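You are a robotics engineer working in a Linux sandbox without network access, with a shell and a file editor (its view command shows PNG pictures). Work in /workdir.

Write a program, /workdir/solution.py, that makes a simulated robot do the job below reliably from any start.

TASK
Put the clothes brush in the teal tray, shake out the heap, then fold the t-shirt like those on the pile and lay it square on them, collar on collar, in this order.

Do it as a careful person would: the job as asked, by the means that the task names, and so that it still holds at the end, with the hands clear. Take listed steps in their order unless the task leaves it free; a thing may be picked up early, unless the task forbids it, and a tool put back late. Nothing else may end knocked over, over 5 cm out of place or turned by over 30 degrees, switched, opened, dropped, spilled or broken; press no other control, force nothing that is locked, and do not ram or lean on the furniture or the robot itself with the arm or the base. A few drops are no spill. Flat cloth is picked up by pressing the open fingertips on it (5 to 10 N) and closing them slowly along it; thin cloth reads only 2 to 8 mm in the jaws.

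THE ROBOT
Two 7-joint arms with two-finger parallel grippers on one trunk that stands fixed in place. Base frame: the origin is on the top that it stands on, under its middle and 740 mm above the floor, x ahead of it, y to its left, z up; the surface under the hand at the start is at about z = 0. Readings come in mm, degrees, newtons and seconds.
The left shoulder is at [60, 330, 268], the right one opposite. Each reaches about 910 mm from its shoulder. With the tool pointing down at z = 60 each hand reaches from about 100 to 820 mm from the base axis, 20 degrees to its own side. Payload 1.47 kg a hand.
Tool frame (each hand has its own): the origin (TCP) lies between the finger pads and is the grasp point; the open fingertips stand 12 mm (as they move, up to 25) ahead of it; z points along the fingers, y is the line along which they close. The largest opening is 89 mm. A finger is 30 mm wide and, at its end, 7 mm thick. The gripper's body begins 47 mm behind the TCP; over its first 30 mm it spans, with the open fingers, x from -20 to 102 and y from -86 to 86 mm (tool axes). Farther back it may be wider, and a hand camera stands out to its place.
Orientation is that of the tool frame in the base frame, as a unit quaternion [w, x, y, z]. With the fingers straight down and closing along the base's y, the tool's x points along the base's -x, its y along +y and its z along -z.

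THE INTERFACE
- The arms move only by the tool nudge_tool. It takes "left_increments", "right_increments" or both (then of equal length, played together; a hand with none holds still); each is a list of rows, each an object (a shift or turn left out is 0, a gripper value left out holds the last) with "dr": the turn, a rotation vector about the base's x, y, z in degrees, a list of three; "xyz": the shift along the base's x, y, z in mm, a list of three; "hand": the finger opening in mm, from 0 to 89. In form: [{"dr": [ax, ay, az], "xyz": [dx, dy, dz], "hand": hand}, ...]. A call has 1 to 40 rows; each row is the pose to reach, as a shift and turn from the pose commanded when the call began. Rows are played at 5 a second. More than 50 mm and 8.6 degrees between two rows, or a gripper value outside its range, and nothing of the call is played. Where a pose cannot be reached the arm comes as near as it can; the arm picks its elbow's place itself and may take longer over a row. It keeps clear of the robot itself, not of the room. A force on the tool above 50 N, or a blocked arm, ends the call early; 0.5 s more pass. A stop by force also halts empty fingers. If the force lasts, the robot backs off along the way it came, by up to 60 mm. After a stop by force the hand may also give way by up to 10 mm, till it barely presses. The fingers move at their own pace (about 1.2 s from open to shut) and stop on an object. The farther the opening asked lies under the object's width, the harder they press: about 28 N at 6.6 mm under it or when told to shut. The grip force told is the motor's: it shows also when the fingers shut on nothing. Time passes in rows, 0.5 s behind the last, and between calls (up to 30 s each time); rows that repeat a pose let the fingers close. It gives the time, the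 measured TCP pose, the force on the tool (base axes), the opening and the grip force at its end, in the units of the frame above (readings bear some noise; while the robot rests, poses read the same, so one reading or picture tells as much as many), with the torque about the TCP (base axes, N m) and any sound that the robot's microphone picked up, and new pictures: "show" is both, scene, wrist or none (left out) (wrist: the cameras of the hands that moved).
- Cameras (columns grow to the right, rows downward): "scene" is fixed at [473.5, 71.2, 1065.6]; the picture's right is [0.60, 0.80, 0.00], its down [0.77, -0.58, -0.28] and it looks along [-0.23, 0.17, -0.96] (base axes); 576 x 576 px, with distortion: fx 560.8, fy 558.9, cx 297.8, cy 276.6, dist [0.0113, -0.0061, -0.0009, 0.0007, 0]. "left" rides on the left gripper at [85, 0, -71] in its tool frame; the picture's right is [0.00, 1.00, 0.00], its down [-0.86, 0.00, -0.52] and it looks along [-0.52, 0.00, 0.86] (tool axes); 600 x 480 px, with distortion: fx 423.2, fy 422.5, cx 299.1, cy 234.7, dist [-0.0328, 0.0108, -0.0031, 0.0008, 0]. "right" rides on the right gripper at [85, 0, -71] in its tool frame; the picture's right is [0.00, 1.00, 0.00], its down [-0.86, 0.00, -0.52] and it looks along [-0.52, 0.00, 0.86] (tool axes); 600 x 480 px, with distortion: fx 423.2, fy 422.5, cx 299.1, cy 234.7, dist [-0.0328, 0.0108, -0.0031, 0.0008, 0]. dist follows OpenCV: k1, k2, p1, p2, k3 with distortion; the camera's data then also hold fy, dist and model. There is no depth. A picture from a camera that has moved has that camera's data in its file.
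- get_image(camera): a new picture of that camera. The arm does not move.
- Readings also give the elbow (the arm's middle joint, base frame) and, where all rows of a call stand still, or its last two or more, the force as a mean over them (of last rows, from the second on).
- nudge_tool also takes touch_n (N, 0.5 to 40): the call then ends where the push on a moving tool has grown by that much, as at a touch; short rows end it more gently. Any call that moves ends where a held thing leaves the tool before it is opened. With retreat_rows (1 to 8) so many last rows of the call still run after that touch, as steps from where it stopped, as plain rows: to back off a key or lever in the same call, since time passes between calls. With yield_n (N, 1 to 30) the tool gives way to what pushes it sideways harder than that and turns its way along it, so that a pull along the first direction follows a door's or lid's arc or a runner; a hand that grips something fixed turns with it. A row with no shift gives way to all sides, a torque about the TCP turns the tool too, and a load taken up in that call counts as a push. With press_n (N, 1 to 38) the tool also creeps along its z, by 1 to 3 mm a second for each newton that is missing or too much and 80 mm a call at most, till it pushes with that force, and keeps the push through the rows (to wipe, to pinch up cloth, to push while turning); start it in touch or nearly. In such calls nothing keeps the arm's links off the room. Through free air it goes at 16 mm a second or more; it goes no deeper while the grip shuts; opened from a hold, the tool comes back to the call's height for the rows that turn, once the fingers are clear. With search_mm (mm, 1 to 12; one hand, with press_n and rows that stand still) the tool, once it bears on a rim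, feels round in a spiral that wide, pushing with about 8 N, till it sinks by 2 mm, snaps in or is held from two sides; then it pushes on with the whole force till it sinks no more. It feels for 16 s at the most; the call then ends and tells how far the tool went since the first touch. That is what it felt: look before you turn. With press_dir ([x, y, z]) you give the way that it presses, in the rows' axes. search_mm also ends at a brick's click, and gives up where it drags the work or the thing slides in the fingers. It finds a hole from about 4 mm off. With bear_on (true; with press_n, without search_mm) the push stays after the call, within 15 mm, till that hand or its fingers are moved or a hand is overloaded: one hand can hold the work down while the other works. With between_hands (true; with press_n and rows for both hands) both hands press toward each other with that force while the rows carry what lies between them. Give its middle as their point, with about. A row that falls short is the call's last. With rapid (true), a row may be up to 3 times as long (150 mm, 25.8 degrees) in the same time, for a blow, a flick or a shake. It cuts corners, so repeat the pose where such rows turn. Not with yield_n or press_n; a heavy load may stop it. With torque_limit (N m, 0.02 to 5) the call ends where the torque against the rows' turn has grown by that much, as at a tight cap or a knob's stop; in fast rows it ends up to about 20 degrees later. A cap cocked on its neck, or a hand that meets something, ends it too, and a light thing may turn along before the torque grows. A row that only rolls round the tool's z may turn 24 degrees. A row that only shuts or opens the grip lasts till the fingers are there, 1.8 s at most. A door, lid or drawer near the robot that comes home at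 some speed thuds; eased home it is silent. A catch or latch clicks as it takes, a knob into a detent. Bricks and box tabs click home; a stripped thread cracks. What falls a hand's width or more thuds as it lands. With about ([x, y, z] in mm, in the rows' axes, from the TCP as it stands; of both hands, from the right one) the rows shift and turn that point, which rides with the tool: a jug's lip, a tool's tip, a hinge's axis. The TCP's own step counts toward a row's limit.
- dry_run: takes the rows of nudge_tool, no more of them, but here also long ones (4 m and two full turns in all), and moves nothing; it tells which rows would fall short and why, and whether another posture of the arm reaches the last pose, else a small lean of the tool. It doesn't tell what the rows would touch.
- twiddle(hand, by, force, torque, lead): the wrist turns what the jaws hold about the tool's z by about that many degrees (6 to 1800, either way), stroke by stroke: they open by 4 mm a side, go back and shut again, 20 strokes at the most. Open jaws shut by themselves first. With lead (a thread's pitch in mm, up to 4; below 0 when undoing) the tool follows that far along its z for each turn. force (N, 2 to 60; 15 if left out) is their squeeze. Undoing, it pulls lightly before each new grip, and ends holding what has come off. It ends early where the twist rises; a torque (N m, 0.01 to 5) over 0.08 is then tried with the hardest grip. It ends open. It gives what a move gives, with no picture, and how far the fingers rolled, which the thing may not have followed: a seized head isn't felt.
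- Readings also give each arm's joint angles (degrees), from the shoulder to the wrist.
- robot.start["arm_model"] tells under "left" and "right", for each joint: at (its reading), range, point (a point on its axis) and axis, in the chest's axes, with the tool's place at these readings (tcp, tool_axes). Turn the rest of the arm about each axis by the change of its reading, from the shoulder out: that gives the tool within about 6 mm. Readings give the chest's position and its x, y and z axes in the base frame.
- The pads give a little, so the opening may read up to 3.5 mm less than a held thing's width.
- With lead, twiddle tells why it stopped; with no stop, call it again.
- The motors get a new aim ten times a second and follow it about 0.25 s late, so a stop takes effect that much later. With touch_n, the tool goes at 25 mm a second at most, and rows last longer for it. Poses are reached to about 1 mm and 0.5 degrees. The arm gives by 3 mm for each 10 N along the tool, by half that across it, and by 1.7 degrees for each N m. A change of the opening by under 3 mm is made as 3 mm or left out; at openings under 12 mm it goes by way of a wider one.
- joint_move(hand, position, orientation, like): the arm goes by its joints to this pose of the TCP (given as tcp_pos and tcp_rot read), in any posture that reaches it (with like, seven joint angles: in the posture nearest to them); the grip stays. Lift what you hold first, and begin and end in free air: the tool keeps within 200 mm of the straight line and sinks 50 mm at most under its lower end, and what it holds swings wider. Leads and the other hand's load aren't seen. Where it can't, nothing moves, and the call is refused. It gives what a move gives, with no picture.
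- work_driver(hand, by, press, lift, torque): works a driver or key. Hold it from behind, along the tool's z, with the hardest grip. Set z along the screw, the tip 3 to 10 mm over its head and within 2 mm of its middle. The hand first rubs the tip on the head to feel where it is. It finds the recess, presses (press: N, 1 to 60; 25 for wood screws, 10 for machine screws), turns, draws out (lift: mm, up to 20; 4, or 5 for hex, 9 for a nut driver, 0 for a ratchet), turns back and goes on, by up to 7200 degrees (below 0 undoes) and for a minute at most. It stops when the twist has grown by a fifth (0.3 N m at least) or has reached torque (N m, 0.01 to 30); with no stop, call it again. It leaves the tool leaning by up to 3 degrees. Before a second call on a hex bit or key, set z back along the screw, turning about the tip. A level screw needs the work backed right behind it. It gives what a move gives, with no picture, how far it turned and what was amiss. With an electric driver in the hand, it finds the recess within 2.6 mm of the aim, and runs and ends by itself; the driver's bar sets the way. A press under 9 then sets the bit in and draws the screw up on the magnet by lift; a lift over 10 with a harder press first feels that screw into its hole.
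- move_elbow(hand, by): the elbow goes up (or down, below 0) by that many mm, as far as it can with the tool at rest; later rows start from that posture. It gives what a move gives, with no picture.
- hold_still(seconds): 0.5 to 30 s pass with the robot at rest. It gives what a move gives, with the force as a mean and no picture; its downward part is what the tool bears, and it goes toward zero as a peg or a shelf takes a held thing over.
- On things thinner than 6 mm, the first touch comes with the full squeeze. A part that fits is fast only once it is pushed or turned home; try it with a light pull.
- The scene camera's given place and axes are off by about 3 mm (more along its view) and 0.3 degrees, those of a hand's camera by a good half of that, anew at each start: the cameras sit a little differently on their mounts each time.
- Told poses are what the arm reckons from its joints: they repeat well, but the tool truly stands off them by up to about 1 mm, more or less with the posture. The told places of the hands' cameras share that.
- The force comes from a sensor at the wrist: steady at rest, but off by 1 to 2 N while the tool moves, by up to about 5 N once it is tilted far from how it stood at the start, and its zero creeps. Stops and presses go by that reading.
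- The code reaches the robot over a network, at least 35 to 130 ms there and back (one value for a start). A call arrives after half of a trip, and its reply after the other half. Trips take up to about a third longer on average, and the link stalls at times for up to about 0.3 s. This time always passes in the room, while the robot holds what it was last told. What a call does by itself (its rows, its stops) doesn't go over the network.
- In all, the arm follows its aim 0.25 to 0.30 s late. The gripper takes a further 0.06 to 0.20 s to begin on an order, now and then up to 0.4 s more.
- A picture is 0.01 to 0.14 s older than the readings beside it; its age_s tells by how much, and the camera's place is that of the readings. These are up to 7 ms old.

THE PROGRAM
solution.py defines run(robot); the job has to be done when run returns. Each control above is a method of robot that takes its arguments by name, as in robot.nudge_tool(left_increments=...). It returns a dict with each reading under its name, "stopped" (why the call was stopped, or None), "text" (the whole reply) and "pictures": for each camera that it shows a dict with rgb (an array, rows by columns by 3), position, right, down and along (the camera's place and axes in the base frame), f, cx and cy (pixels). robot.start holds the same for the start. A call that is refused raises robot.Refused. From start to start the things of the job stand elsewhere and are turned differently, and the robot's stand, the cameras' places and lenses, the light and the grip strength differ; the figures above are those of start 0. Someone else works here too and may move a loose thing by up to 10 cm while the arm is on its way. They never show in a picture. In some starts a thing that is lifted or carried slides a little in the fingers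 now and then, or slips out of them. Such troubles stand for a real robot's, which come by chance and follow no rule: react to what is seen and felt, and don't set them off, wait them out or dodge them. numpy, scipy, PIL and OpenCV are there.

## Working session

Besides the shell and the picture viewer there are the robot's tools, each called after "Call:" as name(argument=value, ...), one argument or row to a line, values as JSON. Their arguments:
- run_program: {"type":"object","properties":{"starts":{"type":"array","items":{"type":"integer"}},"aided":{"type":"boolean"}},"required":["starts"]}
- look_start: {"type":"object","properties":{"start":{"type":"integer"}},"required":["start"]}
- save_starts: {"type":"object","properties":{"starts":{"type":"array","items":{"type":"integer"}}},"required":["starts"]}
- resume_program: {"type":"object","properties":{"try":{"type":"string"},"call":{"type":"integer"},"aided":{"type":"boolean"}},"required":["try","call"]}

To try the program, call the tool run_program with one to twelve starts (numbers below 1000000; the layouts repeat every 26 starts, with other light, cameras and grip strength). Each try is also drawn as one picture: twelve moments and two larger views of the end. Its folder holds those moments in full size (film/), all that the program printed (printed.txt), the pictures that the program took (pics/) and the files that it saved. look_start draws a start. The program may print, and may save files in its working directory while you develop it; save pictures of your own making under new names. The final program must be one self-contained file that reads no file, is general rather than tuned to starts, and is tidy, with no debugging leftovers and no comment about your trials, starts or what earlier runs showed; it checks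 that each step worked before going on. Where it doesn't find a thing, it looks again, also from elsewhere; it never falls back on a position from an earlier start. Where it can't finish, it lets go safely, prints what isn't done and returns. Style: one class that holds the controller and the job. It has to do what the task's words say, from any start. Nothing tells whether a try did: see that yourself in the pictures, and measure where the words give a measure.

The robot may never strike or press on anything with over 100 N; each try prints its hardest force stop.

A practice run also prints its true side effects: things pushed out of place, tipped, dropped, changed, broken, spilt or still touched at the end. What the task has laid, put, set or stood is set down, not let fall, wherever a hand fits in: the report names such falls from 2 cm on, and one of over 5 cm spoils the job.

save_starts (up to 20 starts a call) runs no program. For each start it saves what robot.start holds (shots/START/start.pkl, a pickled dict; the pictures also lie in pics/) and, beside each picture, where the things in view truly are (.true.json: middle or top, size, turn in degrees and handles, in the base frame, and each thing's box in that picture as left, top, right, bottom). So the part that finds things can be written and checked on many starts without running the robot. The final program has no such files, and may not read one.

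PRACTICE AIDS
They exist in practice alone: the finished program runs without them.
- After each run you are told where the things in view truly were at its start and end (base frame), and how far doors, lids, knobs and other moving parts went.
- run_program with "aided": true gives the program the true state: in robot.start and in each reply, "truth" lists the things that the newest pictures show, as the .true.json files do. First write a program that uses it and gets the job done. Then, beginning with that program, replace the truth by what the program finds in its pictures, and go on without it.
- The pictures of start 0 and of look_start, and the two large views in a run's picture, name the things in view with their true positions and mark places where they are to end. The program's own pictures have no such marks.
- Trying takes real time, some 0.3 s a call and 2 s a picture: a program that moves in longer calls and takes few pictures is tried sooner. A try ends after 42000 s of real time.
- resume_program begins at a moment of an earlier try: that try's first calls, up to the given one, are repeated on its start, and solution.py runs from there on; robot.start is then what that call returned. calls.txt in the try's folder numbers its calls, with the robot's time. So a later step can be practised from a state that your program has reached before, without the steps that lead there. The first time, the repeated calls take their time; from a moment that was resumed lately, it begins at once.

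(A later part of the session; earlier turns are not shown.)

```bash
cd /workdir && sed -n 1,290p src/c_job.py
```

```text
# ---------------------------------------------------------------- the robot and its job

class ShirtFolder:
    """Moves the arms and does the job. A step that fails raises RuntimeError."""

    ROWS = 30                         # the most rows in one call
    ROUNDS = 14
    STROKE = 45
    HEM_AT = 150
    SCOOP = "roll"
    BY_FOLD = False
    LAY_LEAN = 0

    def __init__(self, robot):
        self.robot = robot
        self.reading = robot.start
        self.aim = {}                 # per hand: x, y, z of the fingertips, yaw, lean x, lean y
        self.unloaded = {h: np.zeros(3) for h in HANDS}
        self.pile = None
        self.edge = None              # how far ahead the table ends
        for hand in HANDS:
            self.aim[hand] = np.r_[0, 0, 0, bearing(hand, self.reading[hand + "_tcp_pos"]) - 180, 0, 0]
            self.aim[hand] = self.pose(hand)

    def note(self, *words):
        pass

    # ------------------------------------------------------------ moving

    def pose(self, hand):
        """The measured pose, in the form of an aim."""
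        w, x, y, z = self.reading[hand + "_tcp_rot"]
        turn = Rotation.from_quat([x, y, z, w])
        fingers = turn.apply([0, 0, 1.0])
        lean = unit(fingers[:2]) * np.degrees(np.arctan2(np.hypot(*fingers[:2]), -fingers[2]))
        yaw = heading((tilt(lean).inv() * turn).apply([-1.0, 0, 0]))
        last = self.aim[hand][3]
        return np.r_[self.reading[hand + "_tcp_pos"] + TIP * fingers, last + wrap(yaw - last), lean]

    def force(self, hand):
        return np.array(self.reading[hand + "_force"]) - self.unloaded[hand]

    def path(self, legs, hands, most_turn):
        """The rows of these legs: per hand, a list of (aim, opening or None)."""
        now = {h: self.aim[h] for h in hands}
        rows = {h: [] for h in hands}
        for leg in legs:
            goals, count = {}, 1
            for hand in hands:
                wish, goal = leg.get(hand, {}), now[hand].copy()
                goal[:2] = wish.get("at", goal[:2])
                goal[2] = wish.get("z", goal[2])
                if "at" in wish or "z" in wish:
                    middle = bearing(hand, goal) - 180
                    goal[3] = np.clip(wish.get("yaw", goal[3]), middle - 170, middle + 170)
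                    goal[4:] = lean_to_reach(hand, goal[:3]) + wish.get("lean", 0)
                change = goal - now[hand]
                count = max(count, np.linalg.norm(change[:3]) / leg.get("step", 70),
                            np.linalg.norm(change[3:]) / most_turn)
                goals[hand] = goal
            count = int(np.ceil(count))
            for hand in hands:
                way = np.linspace(now[hand], goals[hand], count + 1)[1:]
                rows[hand] += zip([*way, *[goals[hand]] * leg.get("hold", 0)],
                                  itertools.chain([leg.get(hand, {}).get("opening")], itertools.repeat(None)))
            now = goals
        return rows

    def increments(self, hand, rows):
        """These rows as the robot takes them: shifts and turns of the TCP from the present aim."""
        start = attitude(self.aim[hand][3], self.aim[hand][4:])
        origin = self.aim[hand][:3] - start.apply([0, 0, TIP])
        turns = [attitude(aim[3], aim[4:]) for aim, _ in rows]
        return [{"xyz": (aim[:3] - turn.apply([0, 0, TIP]) - origin).tolist(),
                 "dr": (turn * start.inv()).as_rotvec(degrees=True).tolist(),
                 **({} if opening is None else {"hand": float(opening)})} for (aim, opening), turn in zip(rows, turns)]

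    def move(self, *legs, show="none", touch=None):
        """Play legs one after the other; with touch, return whether a touch ended them.

        A leg maps a hand to its goal (at, z, yaw, lean, opening; what is left out stays) and may
        give step (mm a row) and hold (rows to wait at its end).
        """
        hands = [h for h in HANDS if any(h in leg for leg in legs)]
        rows = self.path(legs, hands, 6 if touch else 18)
        options = {"touch_n": touch} if touch else {"rapid": True}
        while rows[hands[0]]:
            count = min(len(rows[hands[0]]), self.ROWS)
            options.update({h + "_increments": self.increments(h, rows[h][:count]) for h in hands})
            try:
                self.reading = self.robot.nudge_tool(show=show if count == len(rows[hands[0]]) else "none", **options)
            except self.robot.Refused as refusal:
                self.reading = self.robot.hold_still(seconds=0.5)
                self.aim.update({h: self.pose(h) for h in hands})
                raise RuntimeError(f"a move was refused: {refusal}") from None
            short = re.search(r"out of reach.*?row (\d+)", self.reading["text"])
            count = np.clip(int(short[1]), 1, count) if short else count
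            off = max(np.linalg.norm(self.pose(h)[:3] - rows[h][count - 1][0][:3]) for h in hands)
            ended = self.reading["stopped"] or (off > 30 and "out of reach")
            self.aim.update({h: self.pose(h) if ended or short else rows[h][count - 1][0] for h in hands})
            if ended and touch:
                return True
            if ended:
                raise RuntimeError(f"a move ended early: {ended}")
            rows = {h: rows[h][count:] for h in hands}
        return False

    def watch(self, places, z=490, yaws=None, opening=89):
        """Take the hands' cameras to these places and return their pictures."""
        yaws = yaws or {"left": -90, "right": -270}
        rise = {h: max(self.aim[h][2], 130) for h in places}
        self.move(each(places, 100, z=rise), each(places, 110, 2, at=places, z=z, yaw=yaws, opening=opening),
                  show="wrist")
        for hand in places:
            self.aim[hand] = self.pose(hand)
            self.unloaded[hand] = np.array(self.reading[hand + "_force"])
        return [self.reading["pictures"][h] for h in places]

    # ------------------------------------------------------------ the brush

    def search(self, what, finder, order):
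        """Look along the table from several places until finder finds the thing."""
        for x, y in itertools.product((400, 490, 310), order):
            found = finder(self.watch({"left" if y > 0 else "right": (x, y)}, 450))
            if found:
                return found
        raise RuntimeError(f"the {what} is nowhere to be seen")

    def support(self, point):
        """The height of what a thing at this point lies on."""
        offset = abs(in_frame((self.pile["middle"], self.pile["axis"]), point))
        return 50 if offset[0] < self.pile["length"] / 2 and offset[1] < self.pile["width"] / 2 else 0

    def see_brush(self, pictures, base=0):
        return find_rectangle(brush_mask(top_view(pictures, base + 28)), (92, 135), (24, 54))

    def see_tray(self, pictures):
        return find_rectangle(tray_mask(top_view(pictures, 18)), (148, 180), (64, 92))

    def see_pile(self, pictures, height=42):
        mask = morph(cloth_mask(top_view(pictures, height)) & (GRID[..., 1] > 230), cv2.MORPH_OPEN, 30)
        pile = find_rectangle(mask, (205, 290), (185, 260))
        if pile:
            if abs(pile["axis"][1]) > abs(pile["axis"][0]):
                pile.update(axis=left_of(pile["axis"]), length=pile["width"], width=pile["length"])
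            pile["axis"] = pile["axis"] * np.sign(pile["axis"][0])
        return pile

    def pick_brush(self):
        brush = self.search("brush", self.see_brush, (420, 270, 680, -300))
        base = self.support(brush["middle"])
        for z in (150, 125, 125):
            yaw = wrap(heading(brush["axis"]), 180) - 180
            closer = self.see_brush(self.watch({"left": brush["middle"]}, base + z, {"left": yaw}, 70), base)
            if not closer:
                raise RuntimeError("the brush has moved")
            brush, shift = closer, np.linalg.norm(closer["middle"] - brush["middle"])
            if shift < 12:
                break
        yaw = wrap(heading(brush["axis"]), 180) - 180
        self.move(each(["left"], at=brush["middle"], yaw=yaw, z=base + 85), each(["left"], 25, z=base + 42))
        if self.move(each(["left"], 10, z=base + 13), touch=5):
            raise RuntimeError("the fingers met something above the brush")
        self.move(each(["left"], opening=25))
        if not 28 < self.reading["left_opening"] < 42:
            self.move(each(["left"], opening=60))
            raise RuntimeError("the brush is not in the fingers")
        self.move(each(["left"], 40, z=base + 110))

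    def set_brush_down(self, tray):
        for _ in range(3):
            yaw = wrap(heading(tray["axis"]), 180) - 180
            beside = tray["middle"] - 45 * direction(yaw) + 125 * left_of(direction(yaw))
            seen = self.see_tray(self.watch({"left": beside}, 230, {"left": yaw}, None))
            tray = seen or tray
            yaw = wrap(heading(tray["axis"]), 180) - 180
            self.move(each(["left"], at=tray["middle"], yaw=yaw, z=100), each(["left"], 25, z=46))
            self.move(each(["left"], 8, z=17.5), touch=5)
            if self.aim["left"][2] < 25:
                break
        self.move(each(["left"], opening=46), each(["left"], 30, z=60))

    def put_brush_away(self):
        self.watch({"right": (370, -300)})
        self.pile = self.search("pile", self.see_pile, (545, 620, 470))
        for _ in range(6):
            try:
                tray = self.search("tray", self.see_tray, (680, 760, 590))
                brush = self.see_brush([self.reading["pictures"]["left"]], 4)
                if brush:
                    along, across = abs(in_frame((tray["middle"], tray["axis"]), brush["middle"]))
                    if along < 28 and across < 22 and abs(brush["axis"] @ tray["axis"]) > 0.94:
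                        return
                self.pick_brush()
                self.set_brush_down(tray)
            except RuntimeError as trouble:
                self.note("trouble", trouble)
        raise RuntimeError("the brush is not in the tray")

    # ------------------------------------------------------------ handling cloth

    def look(self):
        """A top view of the work place and the shirt's mask in it."""
        for x in (370, 440, 300):
            view = top_view(self.watch({"left": (x, 260), "right": (x, -300)}), 5)
            parts = blobs(cloth_mask(view) & (GRID[..., 1] < self.pile["middle"][1] - 130))
            if parts and parts[0].sum() * CELL ** 2 > 0.06 * SHIRT_AREA:
                self.edge = self.edge or table_edge(view)
                return view, parts[0]
        raise RuntimeError("the t-shirt is nowhere to be seen")

    def pinch(self, held, lines, yaws, *onward, thickness=3, opening=40):
        """Pinch flat cloth and go onward with it.

        Both fingertips press on it; one stays at the point held, the other slides up to it along the line.
        """
        middles = {h: held[h] - opening / 2 * lines[h] for h in held}
        self.move(each(held, 100, at=middles, z=thickness + 110, yaw=yaws, opening=opening),
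                  each(held, 40, z=thickness + 32), each(held, 16, z=thickness), each(held, z=thickness - 3))
        for _ in range(4):
            loose = [h for h in held if self.force(h)[2] < 2 and self.aim[h][2] > -4]
            if loose:
                self.move(each(loose, z={h: self.aim[h][2] - 4 for h in loose}))
        self.note("pressed")
        heights = {h: self.aim[h][2] + np.clip(0.3 * (self.force(h)[2] - 5), -1.5, 8) for h in held}
        self.move(each(held, z=heights), each(held, 7.5, 3, at=held, opening=0), *onward)
        self.note("pinched")

    def pinch_corner(self, hand, point, outward):
        """Pinch a corner or a tail of the heap across its width, and lift it a little."""
        lines = {hand: level_line(hand, point, left_of(outward))}
        held = {hand: point + 22 * lines[hand]}
        self.pinch(held, lines, choose_yaws(held, lines), each([hand], 40, z=110), opening=44)
        self.check_hold([hand])

    def check_hold(self, hands=HANDS):
        if min(self.reading[h + "_opening"] for h in hands) < 1.2:
            raise RuntimeError("the cloth is not in the fingers")

    def release(self, onward, hands=HANDS, lean=0):
        """Open the fingers while going onward, and stroke the cloth's edge flat with them."""
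        def at(way):
            return {h: self.aim[h][:2] + way * np.asarray(onward) for h in hands}

        self.move(each(hands, 7, at=at(20), lean=lean, opening=40), each(hands, 13, at=at(self.STROKE), lean=lean),
                  each(hands, 35, z={h: self.aim[h][2] + 65 for h in hands}, lean=lean))

    def let_go(self):
        """Lay down on the mat whatever cloth the hands hold, and open them."""
        holding = [h for h in HANDS if 1.2 < self.reading[h + "_opening"] < 24]
        empty = [h for h in HANDS if h not in holding]
        if empty:
            self.move(each(empty, z={h: max(self.aim[h][2], 150) for h in empty}))
            self.watch({h: (370, SIDE[h] * 400) for h in empty}, 380)
        if holding:
            span = min(np.linalg.norm(self.aim["left"][:2] - self.aim["right"][:2]), 500)
            span = span if len(holding) == 2 else 0
            self.move(each(holding, z=480), each(holding, at=pair((480, -20), 90, span)),
                      each(holding, 50, at=pair((290, -20), 90, span), z=15))
            self.release((-1, 0), holding)

    # ------------------------------------------------------------ shaking out and spreading

    def hang_and_catch(self, hand):
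        """Shake what one hand holds, trail it over the mat and pinch its far end with the other."""
        other, side = OTHER[hand], SIDE[hand]
        yaw = {"left": -90, "right": -270}
        self.move({hand: dict(z=200), other: dict(z=max(self.aim[other][2], 200), opening=89)},
                  {hand: dict(at=(390, -side * 60), z=640, yaw=yaw[hand]), "step": 80,
                   other: dict(at=(370, -side * 440), z=380, yaw=yaw[other])},
                  *[each([hand], 140, z=z) for z in (550, 640, 550, 640)],
                  each([hand], 50, at=(390, -20 - side * 130), z=595),
                  each([hand], 55, at=(390, -20 + side * 80), z=350),
                  {hand: dict(at=(390, -20 + side * 300), z=190), "step": 55,
                   other: dict(at=(370, -20 - side * 230), z=395)}, show="wrist")
        self.check_hold([hand])
        holder = self.aim[hand][:2]
        view = top_view([self.reading["pictures"][other]], 6)
        parts = blobs(cloth_mask(view) & (side * GRID[..., 1] < side * holder[1] - 90))
        if not parts:
            raise RuntimeError("no end of the t-shirt lies on the table")
        cloth = GRID[parts[0]]
        point = grip_point(parts[0], cloth[np.linalg.norm(cloth - holder, axis=1).argmax()])
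        self.note("tail", view, parts[0], [point])
        self.pinch_corner(other, point, point - holder)

    def shake_out(self, mask):
        """Lift the heap by a corner, shake it, work round to holding two far ends, and lay it down."""
        edge = outline(mask)
        indices, turn = corners(edge, 7)
```

```bash
cd /workdir && sed -n 290,550p src/c_job.py; cat src/d_dev.py src/e_var.py mk.sh
```

```text
        indices, turn = corners(edge, 7)
        corner = edge[max(indices, key=lambda i: turn[i] - 200 * (not 170 < edge[i][0] < 585))]
        hand, point = "right" if corner[1] < 120 else "left", grip_point(mask, corner)
        self.pinch_corner(hand, point, corner - point)
        self.hang_and_catch(hand)
        self.hang_and_catch(OTHER[hand])
        span = np.linalg.norm(self.aim["left"][:3] - self.aim["right"][:3])
        self.move(each(z=200), each(step=80, hold=1, at=pair(airing_place(90), 90, span), z=490))
        self.lay(self.stretch(90, span))

    def stretch(self, angle, span):
        """Draw the raised hands apart until the cloth between them is taut; return their span."""
        while True:
            self.check_hold()
            pull = (self.force("right") - self.force("left"))[:2] @ direction(angle) / 2
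            self.note("stretch", round(span), round(pull, 1))
            if pull > 1.8 or span > 600:
                return span - min(6 + 3 * pull, 25)
            span += 30 if pull < 0.5 else 18
            self.move(each(at=pair(airing_place(angle), angle, span)))

    def lay(self, span, middle=-20, near=None):
        """Shake what both hands hold and draw it onto the table over the far edge."""
        beside = 330 - span / 2 - abs(middle)
        near = near or max(195, 60 + np.sqrt(max(215 ** 2 - beside ** 2, 0)))

        def at(x, z, step, hold=0):
            return each(step=step, hold=hold, at=pair((x, middle), 90, span), z=z)

        self.move(at(470, 510, 140), at(350, 470, 140, 1), at(470, 510, 140, 1), at(350, 470, 140, 1),
                  at(600, 490, 70), at(680, 440, 60), at(680, 230, 70, 1), at(near + 170, 95, 55), at(near, 7, 40))
        self.check_hold()
        self.release((-1, 0))

    def lay_sideways(self, span, angle, end):
        """Lay what both hands hold along the table, so that the held edge runs away from the robot."""
        way = -1 if angle > 90 else 1

        def at(y, z, step):
            return each(step=step, at=pair((385, way * y), angle, span), z=z)

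        self.move(at(-250, 490, 60), at(end - 130, 150, 55), at(end, 7, 40))
        self.check_hold()
        self.release((0, way))

    def lift_edge(self, mask, ends, angle):
        """Pinch an edge's ends (per hand), raise it, turn it to this angle and stretch it; return the span."""
        points = {h: grip_point(mask, ends[h]) for h in HANDS}
        line = points["left"] - points["right"]
        inward = left_of(line) * np.sign(left_of(line) @ (GRID[mask].mean(0) - points["left"]))
        lines = {h: level_line(h, points[h], inward) for h in HANDS}
        held = {h: points[h] + 14 * lines[h] for h in HANDS}
        middle, line = (held["left"] + held["right"]) / 2, held["left"] - held["right"]
        turn, span = wrap(angle - heading(line)), np.linalg.norm(line)
        yaws = choose_yaws(held, lines, turn, pair((250, -20), angle, span))
        raising = [each(step=80, at=pair(middle + k * (airing_place(angle) - middle), angle - (1 - k) * turn, span),
                        z=130 + 360 * k, yaw={h: yaws[h] + k * turn for h in HANDS}) for k in np.linspace(0, 1, 5)]
        self.pinch(held, lines, yaws, *raising, each(hold=1))
        return self.stretch(angle, span)

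    @staticmethod
    def assignments(ends):
        """The ways to give an edge's two ends to the hands without crossing the arms."""
        ways = sorted((dict(zip(HANDS, order)) for order in (ends, ends[::-1])),
                      key=lambda way: way["right"][1] - way["left"][1])
        return [w for w in ways if abs(wrap(heading(w["left"] - w["right"]) - 90)) < 112
                and all(140 < np.linalg.norm(w[h] - SHOULDER[h][:2]) < 790 for h in HANDS)]

    def regrasp(self, view, mask, frame, name, ends):
        """Lift the shirt by this edge and lay it down again; return the edge, if it was of no use to repeat.

        It comes to lie face down by its hem only with its left side in the left hand. If the hands
        cannot take it so, it is laid sideways, from where they can take it either way round.
        """
        ways = self.assignments(ends)
        if name == "side":
            self.lay(self.lift_edge(mask, ways[0], 90))
            return name
        face_up = shows_front(view, mask, frame)
        for way in ways:
            if (in_frame(frame, way["left"])[1] > 0) != face_up:
                self.lay(self.lift_edge(mask, way, 90), 0, self.HEM_AT if name == "hem" else 160)
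                return name
        angle = 180 if ways[0]["left"][0] < ways[0]["right"][0] else 0
        self.lay_sideways(self.lift_edge(mask, ways[0], angle), angle, 175 if name == "hem" else 215)
        return None if name == "hem" else name

    def lies_open(self, view, mask, frame, patience):
        """Whether the shirt lies flat and face down, with its hem toward the robot."""
        return (frame[1][0] > 0.985 and abs(frame[0][1]) < 50 and not shows_front(view, mask, frame)
                and misfit(mask, frame, [HEM_LINE, SIDE_LINE, SHOULDER_LINE]) < 15 * patience
                and roughness(view, mask, frame) < patience)

    def spread_out(self):
        """Shake out the heap and regrasp the shirt until it lies open; return its mask and frame."""
        last, regrasps = None, np.inf
        for count in range(self.ROUNDS):
            view, mask = self.look()
            frame = match_shirt(view, mask)
            doubt, name, ends = min(((doubt + 25 * (name == last), name, ends)
                                     for doubt, name, ends in clear_edges(mask, frame) if self.assignments(ends)),
                                    key=lambda edge: edge[0], default=(np.inf, None, []))
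            self.note("state", view, mask, ends, name, np.round(doubt), frame)
            if count and self.lies_open(view, mask, frame, max(1, 0.6 + count / 10)):
                return mask, frame
            try:
                if doubt > 80 or regrasps > 5:
                    self.shake_out(mask)
                    last, regrasps = None, 0
                else:
                    regrasps += 1
                    last = self.regrasp(view, mask, frame, name, ends)
            except RuntimeError as trouble:
                self.note("trouble", trouble)
                self.let_go()
        raise RuntimeError("the t-shirt does not lie open")

    # ------------------------------------------------------------ folding

    @staticmethod
    def outermost(mask, frame, side, low, high):
        """The point of the cloth that lies farthest to one side, between two heights."""
        cloth = in_frame(frame, GRID[mask])
        cloth = cloth[(cloth[:, 0] > low) & (cloth[:, 0] < high)]
        return from_frame(frame, *cloth[(side * cloth[:, 1]).argmax()])

    def turn_over(self, held, inward, ways, landing, **pinch):
        """Pinch these points, carry each its way inward in an arc, and stroke it flat there."""
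        lines = {h: inward for h in held}
        arc = [each(held, 45, at={h: held[h] + inward * ways[h] / 2 * (1 - np.cos(angle)) for h in held},
                    z={h: landing + 0.38 * ways[h] * np.sin(angle) for h in held})
               for angle in np.radians((35, 70, 105, 140, 165, 180))]
        self.pinch(held, lines, choose_yaws(held, lines), *arc, **pinch)
        self.release(inward, held)

    def fold_in(self, mask, frame, side, tips, landing):
        """Fold the cloth at these points of its edge (per hand) in over the pile's side line."""
        inward = -side * left_of(frame[1])
        held = {h: grip_point(mask, tip) + 14 * inward for h, tip in tips.items()}
        ways = {h: max(2 * side * in_frame(frame, held[h])[1] - self.pile["width"] - 16, 20) for h in held}
        self.turn_over(held, inward, ways, landing)

    def fold_sides(self, mask, frame):
        """Fold both sides in, sleeves and all; return the mask of the strip."""
        for hand, landing in zip(HANDS, (9, 12)):
            side = SIDE[hand]
            tips = {hand: self.outermost(mask, frame, side, 300, 440),
                    OTHER[hand]: from_frame(frame, *HEM_CORNER * (1, side) + (-8, side * 8))}
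            self.fold_in(mask, frame, side, tips, landing)
            view, mask = self.look()
            self.note("side", view, mask, [], frame)
        for hand in HANDS * 2:
            tip = self.outermost(mask, frame, SIDE[hand], 0, 500)
            if abs(in_frame(frame, tip)[1]) > self.pile["width"] / 2 + 22:
                self.fold_in(mask, frame, SIDE[hand], {hand: tip}, 14)
                view, mask = self.look()
                self.note("tucked", view, mask, [], frame)
        return mask

    def fold_in_half(self, mask, frame):
        """Lay the hem on the shoulders."""
        cloth = in_frame(frame, GRID[mask])
        right, left = np.nanmedian(profile(cloth, 0, (20, 30, 40)), 0)
        middle, half = (left + right) / 2, max((left - right) / 2 - 22, 72)
        stations = {h: middle + SIDE[h] * half for h in HANDS}
        hem = np.nanmedian(profile(cloth, 1, range(-70, 71, 14))[:, 0])
        edges = {h: profile(cloth, 1, [stations[h]], 12)[0, 0] for h in HANDS}
        grips = {h: max(edges[h], hem) + 26 for h in HANDS}
        self.turn_over({h: from_frame(frame, grips[h], stations[h]) for h in HANDS}, frame[1],
                       {h: 462 + (edges[h] + hem) / 2 - 2 * grips[h] for h in HANDS}, 16, thickness=6, opening=44)

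    def scoop(self, held, outward, yaws, opening):
        """Rest one fingertip of each hand on the folded shirt and bring the other up to it from below."""
        def leg(gap, step, rise=0):
            wish = {}
            for hand in HANDS:
                on_table = min(gap, (self.edge + 6 - held[hand][0]) / outward[0]) if outward[0] > 0 else gap
                most = np.interp(np.linalg.norm(held[hand] - SHOULDER[hand][:2]), (555, 645), (30, 10))
                slope = min(np.degrees(np.arcsin(min(9.5 / (on_table + 7), 1))), most)
                slope = 22 if self.SCOOP == "const" else min(slope, 14) if self.BY_FOLD else slope
                run, fall = direction(slope)
                z = max(8, (on_table + 7) * fall - 1.5) - gap / 2 * fall - (gap - 18) ** 2 / 440
                wish[hand] = dict(at=held[hand] + outward * gap / 2 * run, z=z + rise, yaw=yaws[hand],
                                  lean=-slope * outward * (1 - rise / 120),
                                  opening=gap if rise > 100 or gap < opening else None)
            return {**wish, "step": step}

        self.move(leg(opening, 100, 120), leg(opening, 40, 30), leg(opening, 15, 3), leg(opening, 15))
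        self.note("pressed")
        gaps = np.arange(opening - 6, 11, -6)
        self.move(*[leg(gap, 15) for gap in gaps[:len(gaps) // 2]])
        self.note("half")
        last = leg(7, 15)
        for hand in HANDS:
            last[hand]["opening"] = 0
        self.move(*[leg(gap, 15) for gap in gaps[len(gaps) // 2:]], {**last, "hold": 2})
        self.note("scooped")
        return {h: last[h]["lean"] for h in HANDS}

    def stack(self, frame):
        """Take the folded shirt by its shoulders and lay it face up on the pile."""
        self.pile = self.search("pile", self.see_pile, (545, 620, 470))
        view, mask = self.look()
        self.note("packet", view, mask, [], frame)
        cloth, up = in_frame(frame, GRID[mask]), frame[1]
        right, left = np.nanmedian(profile(cloth, 0, range(270, 430, 15)), 0)
        middle, half = (left + right) / 2, max((left - right) / 2 - 22, 76)
        fold = np.nanmedian(profile(cloth, 1, middle + np.arange(-70, 71, 20))[:, 0])
        ends = profile(cloth, 1, middle + np.array([-half, half]), 16)[:, 1]
        grip = min(436, (self.edge - 8 - frame[0][0]) / up[0])
        top, pivot, sign = 476, fold, 1
        opening = np.clip(ends.max() + 8 - grip, 52, 76)
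        if self.BY_FOLD:
            grip, pivot, sign, opening = fold + 32, top, -1, 46
        depth, across = abs(grip - pivot), heading(left_of(up))
        held = pair(from_frame(frame, grip, middle), across, 2 * half)
        axis, angle = self.pile["axis"], heading(left_of(self.pile["axis"]))
        far = self.pile["middle"] + sign * axis * (top - fold) / 2
        yaws = choose_yaws(held, {h: up for h in HANDS}, wrap(angle - across), pair(far, angle, 2 * half))
        self.note("plan", fold, ends, grip, middle, half, self.edge, opening)
        leans = self.scoop(held, sign * up, yaws, opening)
        peel = [each(step=40, at=pair(from_frame(frame, pivot + sign * depth * c, middle), across, 2 * half),
                     z=12 + depth * s, lean={h: leans[h] * 0.8 * c for h in HANDS})
                for c, s in ((0.94, 0.2), (0.6, 0.68), (0.15, 0.95), (0.05, 1.3))]
        self.move(peel[0])
        self.note("raised")
        self.move(*peel[1:])
        self.check_hold()
        self.note("lifted")
        yaws = {h: yaws[h] + wrap(angle - across) for h in HANDS}
        lean = self.LAY_LEAN * sign * axis

        def over(back, height, step, hold=0):
            return each(step=step, hold=hold, at=pair(far - sign * back * axis, angle, 2 * half), z=50 + height,
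                        yaw=yaws, lean=lean * max(back, 0) / depth)

        self.move(over(-22, depth + 40, 40, 3))
        self.note("above")
        self.move(over(-22, depth - 12, 20), over(0.5 * depth, 0.58 * depth, 30), over(0.82 * depth, 0.22 * depth, 30),
                  over(depth - 8, 14, 15))
        self.note("down")
        self.release(-sign * axis, lean=lean)
        self.watch({"right": (370, -100)}, 350)
        self.note("final", top_view(self.watch({"left": (400, 545)}, 450), 65), None, [], (self.pile["middle"], axis))

    def run(self):
        try:
            self.put_brush_away()
            mask, frame = self.spread_out()
            self.fold_in_half(self.fold_sides(mask, frame), frame)
            self.stack(frame)
        except RuntimeError as trouble:
            self.note("trouble", trouble)
            print("Not done:", trouble)
            self.let_go()


def run(robot):
    ShirtFolder(robot).run()


# ================================================================ development only
import os, time, traceback, pickle
class Spy:
    def __init__(s, robot, dev): s.r=robot; s.dev=dev; s.start=robot.start; s.Refused=robot.Refused; s.n=0
    def shot(s):
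        p=s.get_image(camera='left')['pictures']['left']; cv2.imwrite('f%03d_l.jpg'%s.n,np.asarray(p['rgb'])[...,::-1])
    def __getattr__(s, name):
        def call(**kw):
            if s.dev.film and kw.get('show')=='none': kw['show']='wrist'
            r=getattr(s.r,name)(**kw); s.n+=1
            if s.dev.film and name=='nudge_tool':
                for c,p in r['pictures'].items(): cv2.imwrite('f%03d_%s.jpg'%(s.n,c[0]),np.asarray(p['rgb'])[...,::-1])
            with open('text.txt','a') as f: print('#',s.n,name,'\n',r['text'],file=f)
            return r
        return call
class Dev(ShirtFolder):
    LIMIT=190; film=False
    def fold_sides(s,*a): s.film=True; return super().fold_sides(*a)
    def release(s,*a,**k):
        f=s.film; s.film=True
        if not f: s.robot.shot()
        super().release(*a,**k); s.film=f
    def lies_open(s,view,mask,frame,p):
        late=s.reading['t']>s.LIMIT
        s.note('open?',int(shows_front(view,mask,frame)),[round(misfit(mask,frame,[l])) for l in (HEM_LINE,SIDE_LINE,SHOULDER_LINE)],round(roughness(view,mask,frame),1))
        ok=super().lies_open(view,mask,frame,2.5 if s.reading['t']>s.LIMIT-28 else p)
        if late and not ok: raise TimeoutError
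        return ok
    def shake_out(s,mask):
        if s.reading['t']>s.LIMIT-70: raise TimeoutError
        super().shake_out(mask)
    def __init__(s, robot):
        s.f=open('log.txt','w'); s.t0=time.time(); s.k=0
        super().__init__(Spy(robot,s))
    def note(s, what, *a):
        r=s.reading
        if a and isinstance(a[0],np.ndarray) and a[0].ndim==3:
            view,mask,pts=a[:3]; a=a[3:]; s.k+=1
            pickle.dump(dict(what=what,call=s.robot.n,t=r['t'],view=view.astype(np.float16),mask=mask,pts=pts,rest=a),open('v%02d.pkl'%s.k,'wb')); a=('v%02d'%s.k,*a)
        def fmt(x):
            if isinstance(x,(tuple,list)): return '('+' '.join(map(fmt,x))+')'
            if isinstance(x,np.ndarray): return str(np.round(x,2 if abs(x).max()<2 else 0).tolist()).replace('.0,',',').replace('.0]',']').replace(' ','')
            return '%.1f'%x if isinstance(x,float) else str(x)
        print('#%d %.0f/%.0f'%(s.robot.n,r['t'],time.time()-s.t0),what,*map(fmt,a),'|',*['%s %s o%.1f Fz%.1f'%(h[0],fmt(s.pose(h)[:3]),r[h+'_opening'],s.force(h)[2]) for h in HANDS],file=s.f,flush=True)
        if what in ('lifted','above','down') :
            for c in ('scene','left'): cv2.imwrite('n_%s_%s.png'%(what,c),np.asarray(s.robot.get_image(camera=c)['pictures'][c]['rgb'])[...,::-1])
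def run(robot):
    j=Dev(robot); n=int(os.getcwd().split('start')[-1])
    try: variant(j,n); j.run()
    except TimeoutError: print('timeout',file=j.f,flush=True)
    except Exception: traceback.print_exc(file=j.f); j.f.flush(); print('exception')
VARIANTS={8:(195,'roll',0,0),12:(150,'roll',0,15),14:(150,'const',0,0),16:(195,'roll',0,15),10:(150,'roll',1,0),15:(150,'roll',0,0),
          18:(195,'roll',0,0),20:(150,'const',0,0),17:(150,'roll',0,0),25:(150,'roll',1,0),24:(195,'roll',0,15),19:(195,'roll',0,0)}
def variant(j,n):
    j.HEM_AT,j.SCOOP,j.BY_FOLD,j.LAY_LEAN=VARIANTS.get(n,(150,'roll',0,0))
    j.STROKE=(40,54)[list(VARIANTS).index(n)%2 if n in VARIANTS else 0]
    j.note('variant',j.HEM_AT,j.SCOOP,j.BY_FOLD,j.STROKE,j.LAY_LEAN)
    if os.environ.get('MOCKFLAT'):
        def flat():
            view,mask=j.look(); return mask,match_shirt(view,mask)
        j.spread_out=flat
cd /workdir && cat src/a_head.py src/b_see.py src/c_job.py src/d_dev.py src/e_var.py > solution.py
```

```bash
cd /workdir && for s in 12 14 15; do echo "=== $s"; cat runs/009_start$s/log.txt | cut -c1-200 | tail -12; done
```

```text
=== 12
#43 109/4009 state v05 hem -7.0 ([562,-8] [-1,0.03]) | l [370,260,490] o88.9 Fz0.0 r [370,-300,490] o88.9 Fz0.0
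#43 109/4009 open? 1 (5 7 12) 0.6 | l [370,260,490] o88.9 Fz0.0 r [370,-300,490] o88.9 Fz0.0
#44 114/4049 pressed | l [560,153,2] o40.0 Fz3.4 r [548,-163,2] o40.0 Fz3.7
#45 118/4220 pinched | l [400,139,490] o3.9 Fz-0.3 r [400,-179,490] o3.6 Fz-0.1
#45 118/4220 stretch 317 0.1 | l [400,139,490] o3.9 Fz-0.3 r [400,-179,490] o3.6 Fz-0.1
#46 119/4252 stretch 347 2.4 | l [400,152,490] o3.9 Fz-0.5 r [400,-193,491] o3.6 Fz-0.4
#50 132/4612 state v06 shoulders 12.0 ([116,-1] [1,-0.05]) | l [371,259,490] o88.9 Fz0.0 r [370,-300,490] o88.9 Fz0.0
#50 132/4612 open? 0 (6 6 4) 0.2 | l [371,259,490] o88.9 Fz0.0 r [370,-300,490] o88.9 Fz0.0
#51 137/4644 pressed | l [497,219,2] o39.5 Fz4.1 r [133,162,2] o40.0 Fz4.4
#52 141/4854 pinched | l [486,-14,9] o2.9 Fz0.7 r [128,78,9] o2.9 Fz1.2
#54 146/4964 side v07 ([116,-1] [1,-0.05]) | l [369,261,490] o88.9 Fz0.0 r [370,-300,490] o88.9 Fz0.0
#56 150/4982 trouble a move ended early: out of reach | l [120,-167,109] o39.5 Fz0.1 r [488,-189,74] o39.5 Fz0.3
=== 14
    ~~~~~~~~~~~^^
  File "solution.py", line 625, in let_go
    self.watch({h: (370, SIDE[h] * 400) for h in empty}, 380)
    ~~~~~~~~~~^^^^^^^^^^^^^^^^^^^^^^^^^^^^^^^^^^^^^^^^^^^^^^^
  File "solution.py", line 483, in watch
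    self.move(each(places, 100, z=rise), each(places, 110, 2, at=places, z=z, yaw=yaws, opening=opening),
    ~~~~~~~~~^^^^^^^^^^^^^^^^^^^^^^^^^^^^^^^^^^^^^^^^^^^^^^^^^^^^^^^^^^^^^^^^^^^^^^^^^^^^^^^^^^^^^^^^^^^^
              show="wrist")
              ^^^^^^^^^^^^^
  File "solution.py", line 475, in move
    raise RuntimeError(f"a move ended early: {ended}")
RuntimeError: a move ended early: out of reach
=== 15
    ~~~~~~~~~~~^^
  File "solution.py", line 625, in let_go
    self.watch({h: (370, SIDE[h] * 400) for h in empty}, 380)
    ~~~~~~~~~~^^^^^^^^^^^^^^^^^^^^^^^^^^^^^^^^^^^^^^^^^^^^^^^
  File "solution.py", line 483, in watch
    self.move(each(places, 100, z=rise), each(places, 110, 2, at=places, z=z, yaw=yaws, opening=opening),
    ~~~~~~~~~^^^^^^^^^^^^^^^^^^^^^^^^^^^^^^^^^^^^^^^^^^^^^^^^^^^^^^^^^^^^^^^^^^^^^^^^^^^^^^^^^^^^^^^^^^^^
              show="wrist")
              ^^^^^^^^^^^^^
  File "solution.py", line 475, in move
    raise RuntimeError(f"a move ended early: {ended}")
RuntimeError: a move ended early: out of reach
```

```bash
cd /workdir && python3 - <<'E'
import re
def calls(s):
    t=open(f'runs/009_start{s}/text.txt').read()
    parts=re.split(r'^# (\d+) ',t,flags=re.M)
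    return {int(parts[i]):parts[i+1] for i in range(1,len(parts),2)}
for s,ns in ((12,(55,56)),(15,(36,37,38,39)),(14,(18,19,20))):
    c=calls(s)
    for n in ns:
        if n in c:
            print('=====',s,n); print('\n'.join(l for l in c[n].splitlines() if not re.match(r'(chest|.*torque|.*gripper_force|.*picture)',l))[:1300])
E
```

```text
===== 12 55
nudge_tool 
 t: 148.8
left_tcp_pos: [121.2, -165.7, 143.4]
left_tcp_rot: [-0.001, 1.0, -0.009, 0.001]
left_force: [0.1, 0.3, 0.1]
left_opening: 39.5
left_joint angles: [72.5, 11.5, 11.0, 117.7, -2.9, 51.2, 83.9]
left_elbow: [82.9, 223.2, 545.0]
left hand out of reach, approached as far as the arm can: row 7 (row 7: the arm would meet the other arm; short by 10.0 mm and 1.0 degrees)
right_tcp_pos: [489.0, -191.1, 138.9]
right_tcp_rot: [-0.002, 1.0, -0.025, 0.003]
right_force: [-0.1, -0.5, -0.1]
right_opening: 39.5
right_joint angles: [0.7, 3.1, 17.3, 129.2, -1.1, 47.5, 21.6]
right_elbow: [126.0, -314.1, 558.0]
left joints allow a turn about the tool's z of: [0.0, -10.0]
right joints allow a turn about the tool's z of: [150.0, -10.0]
===== 12 56
nudge_tool 
 t: 149.7
left_tcp_pos: [120.3, -166.7, 133.7]
left_tcp_rot: [-0.001, 1.0, -0.015, 0.001]
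left_force: [0.1, 0.4, 0.0]
left_opening: 39.5
left_joint angles: [72.5, 12.5, 11.1, 118.0, -3.3, 49.8, 83.8]
left_elbow: [85.0, 219.0, 543.1]
left hand out of reach, approached as far as the arm can: row 1 (row 1: the arm would meet the other arm; short by 36.0 mm and 1.0 degrees)
right_tcp_pos: [488.6, -189.4, 98.3]
right_tcp_rot: [0.002, 1.0, -0.025, -0.004]
right_force: [0.0, -0.4, 0.0]
right_opening: 39.5
right_joint angles: [1.3, 8.2, 17.0, 130.6, -3.7, 42.0, 23.8]
right_elbow: [151.0, -313.1, 550.9]
left joints allow a turn about the tool's z of: [0.0, -10.0]
right joints allow a turn about the tool's z of: [150.0, -20.0]
===== 15 36
nudge_tool 
 t: 93.5
left_tcp_pos: [410.5, 132.2, 164.3]
left_tcp_rot: [0.002, 0.989, -0.145, 0.0]
left_force: [0.1, -0.1, -0.1]
left_opening: 39.5
left_joint angles: [107.7, -30.5, -73.0, 135.0, -34.1, 59.6, 39.3]
left_elbow: [149.0, 443.9, 527.9]
right_tcp_pos: [180.5, 187.6, 173.6]
right_tcp_rot: [-0.002, 0.411, 0.912, -0.001]
right_force: [-0.2, -0.4, 0.0]
right_opening: 40.0
right_joint angles: [43.0, 18.1, 37.5, 107.3, -12.5, 58.9, -45.9]
right_elbow: [134.0, -218.1, 534.0]
right hand out of reach, approached as far as the arm can: row 13 (row 13: the arm would meet the other arm; short by 17.0 mm and 6.0 degrees)
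left joints allow a turn about the tool's z of: [240.0, -150.0]
right joints allow a turn about the tool's z of: [230.0, -160.0]
===== 15 37
nudge_tool 
 t: 94.3
left_tcp_pos: [412.8, 122.3, 138.0]
left_tcp_rot: [-0.002, 0.976, -0.216, -0.002]
left_force: [0.0, 0.0, 0.1]
left_opening: 39.5
left_joint angles: [115.4, -28.6, -81.2, 135.2, -35.2, 55.4, 32.4]
left_elbow: [164.0, 428.1, 529.0]
right_tcp_pos: [180.8, 188.1, 172.8]
right_tcp_rot: [-0.001, 0.407, 0.914, -0.001]
right_force: [-0.1, -0.1, -0.1]
right_opening: 40.0
right_joint angles: [42.9, 18.3, 37.5, 107.3, -12.6, 58.8, -46.4]
right_elbow: [134.1, -217.0, 533.0]
right hand out of reach, approached as far as the arm can: row 1 (row 1: the arm would meet the other arm; short by 65.0 mm and 23.0 degrees)
left joints allow a turn about the tool's z of: [230.0, -70.0]
right joints allow a turn about the tool's z of: [230.0, -160.0]
===== 15 38
nudge_tool 
 t: 96.5
left_tcp_pos: [412.8, 122.4, 174.2]
left_tcp_rot: [0.0, 0.976, -0.219, 0.0]
left_force: [-0.1, -0.1, -0.2]
left_opening: 39.5
left_joint angles: [110.4, -31.0, -73.5, 132.7, -34.2, 61.8, 32.0]
left_elbow: [155.1, 442.0, 527.0]
right_tcp_pos: [180.6, 188.6, 174.8]
right_tcp_rot: [0.001, -0.688, 0.725, 0.0]
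right_force: [-0.2, 0.2, 0.0]
right_opening: 40.0
right_joint angles: [26.0, 25.2, 58.3, 106.7, -24.4, 61.6, -173.2]
right_elbow: [174.9, -224.1, 521.7]
left joints allow a turn about the tool's z of: [230.0, -160.0]
right joints allow a turn about the tool's z of: [130.0, -20.0]
===== 15 39
nudge_tool 
 t: 98.9
left_tcp_pos: [370.1, 399.2, 404.3]
left_tcp_rot: [-0.001, 0.706, 0.708, 0.002]
left_force: [0.0, -0.4, 0.0]
left_opening: 88.9
left_joint angles: [50.9, -42.4, -37.1, 113.2, -24.9, 101.7, 106.4]
left_elbow: [-20.9, 479.0, 513.0]
right_tcp_pos: [348.8, -333.7, 379.0]
right_tcp_rot: [0.002, -0.705, 0.71, 0.004]
right_force: [-0.2, -0.1, -0.3]
right_opening: 88.9
right_joint angles: [-38.9, 95.3, 162.3, 110.4, -51.0, 156.6, -175.4]
right_elbow: [301.2, -504.1, 291.0]
right hand out of reach, approached as far as the arm can: row 8 (row 8: the arm would meet the robot's body; short by 74.0 mm and 0.0 degrees)
left joints allow a turn about the tool's z of: [320.0, -90.0]
right joints allow a turn about the tool's z of: [360.0, 0.0]
===== 14 18
nudge_tool 
 t: 46.4
left_tcp_pos: [369.8, 209.8, 419.8]
left_tcp_rot: [0.0, 0.707, 0.708, 0.0]
left_force: [-0.1, 0.1, -0.1]
left_opening: 88.8
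left_joint angles: [-52.8, -43.5, 41.9, 107.2, 28.5, 105.8, 78.8]
left_elbow: [-16.9, 171.0, 508.0]
right_tcp_pos: [389.3, -320.1, 214.1]
right_tcp_rot: [0.001, -0.706, 0.708, 0.0]
right_force: [-0.1, 0.2, -0.4]
right_opening: 7.9
right_joint angles: [1.9, -26.9, -0.2, 144.9, 0.0, 61.9, 91.9]
right_elbow: [-26.0, -332.9, 552.9]
left joints allow a turn about the tool's z of: [290.0, -140.0]
right joints allow a turn about the tool's z of: [140.0, -330.0]
===== 14 19
nudge_tool 
 t: 49.9
left_tcp_pos: [396.5, -215.0, 97.9]
left_tcp_rot: [-0.038, -0.698, 0.713, -0.053]
left_force: [-0.1, 0.3, -1.1]
left_opening: 43.6
left_joint angles: [-91.0, -44.2, 138.2, 88.5, 38.6, 54.7, -55.9]
left_elbow: [99.1, 98.1, 450.9]
right_tcp_pos: [386.0, -326.9, 201.2]
right_tcp_rot: [-0.011, -0.703, 0.711, 0.01]
right_force: [0.3, 0.0, 0.5]
right_opening: 7.9
right_joint angles: [1.3, -25.2, -0.6, 145.4, -0.4, 61.5, 91.6]
right_elbow: [-16.9, -332.1, 555.1]
left joints allow a turn about the tool's z of: [130.0, -240.0]
stops so far: 1, the hardest at 50 N
stopped in row 15 (right hand): the force on the tool passed its limit at 50 N (the readings are from after the stop); the commanded pose is now the measured one
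===== 14 20
nudge_tool 
 t: 52.4
left_tcp_pos: [399.0, -216.8, 167.6]
left_tcp_rot: [0.013, 0.438, 0.899, -0.007]
left_force: [0.1, -0.1, 0.2]
left_opening: 43.6
left_joint angles: [-118.3, -36.1, 175.2, 76.9, 2.9, 65.5, -175.4]
left_elbow: [165.9, 143.1, 473.9]
left hand out of reach, approached as far as the arm can: row 9 (row 9: joint 3, 7 at its end (1 is at the shoulder); short by 8.0 mm and 16.0 degrees)
right_tcp_pos: [385.5, -326.9, 200.7]
right_tcp_rot: [-0.012, -0.703, 0.711, 0.01]
right_force: [-0.2, 0.1, -0.5]
right_opening: 7.9
right_joint angles: [1.3, -25.2, -0.6, 145.5, -0.4, 61.6, 91.6]
right_elbow: [-16.9, -331.9, 556.0]
left joints allow a turn about the tool's z of: [0.0, -360.0]
stops so far: 1, the hardest at 50 N
```

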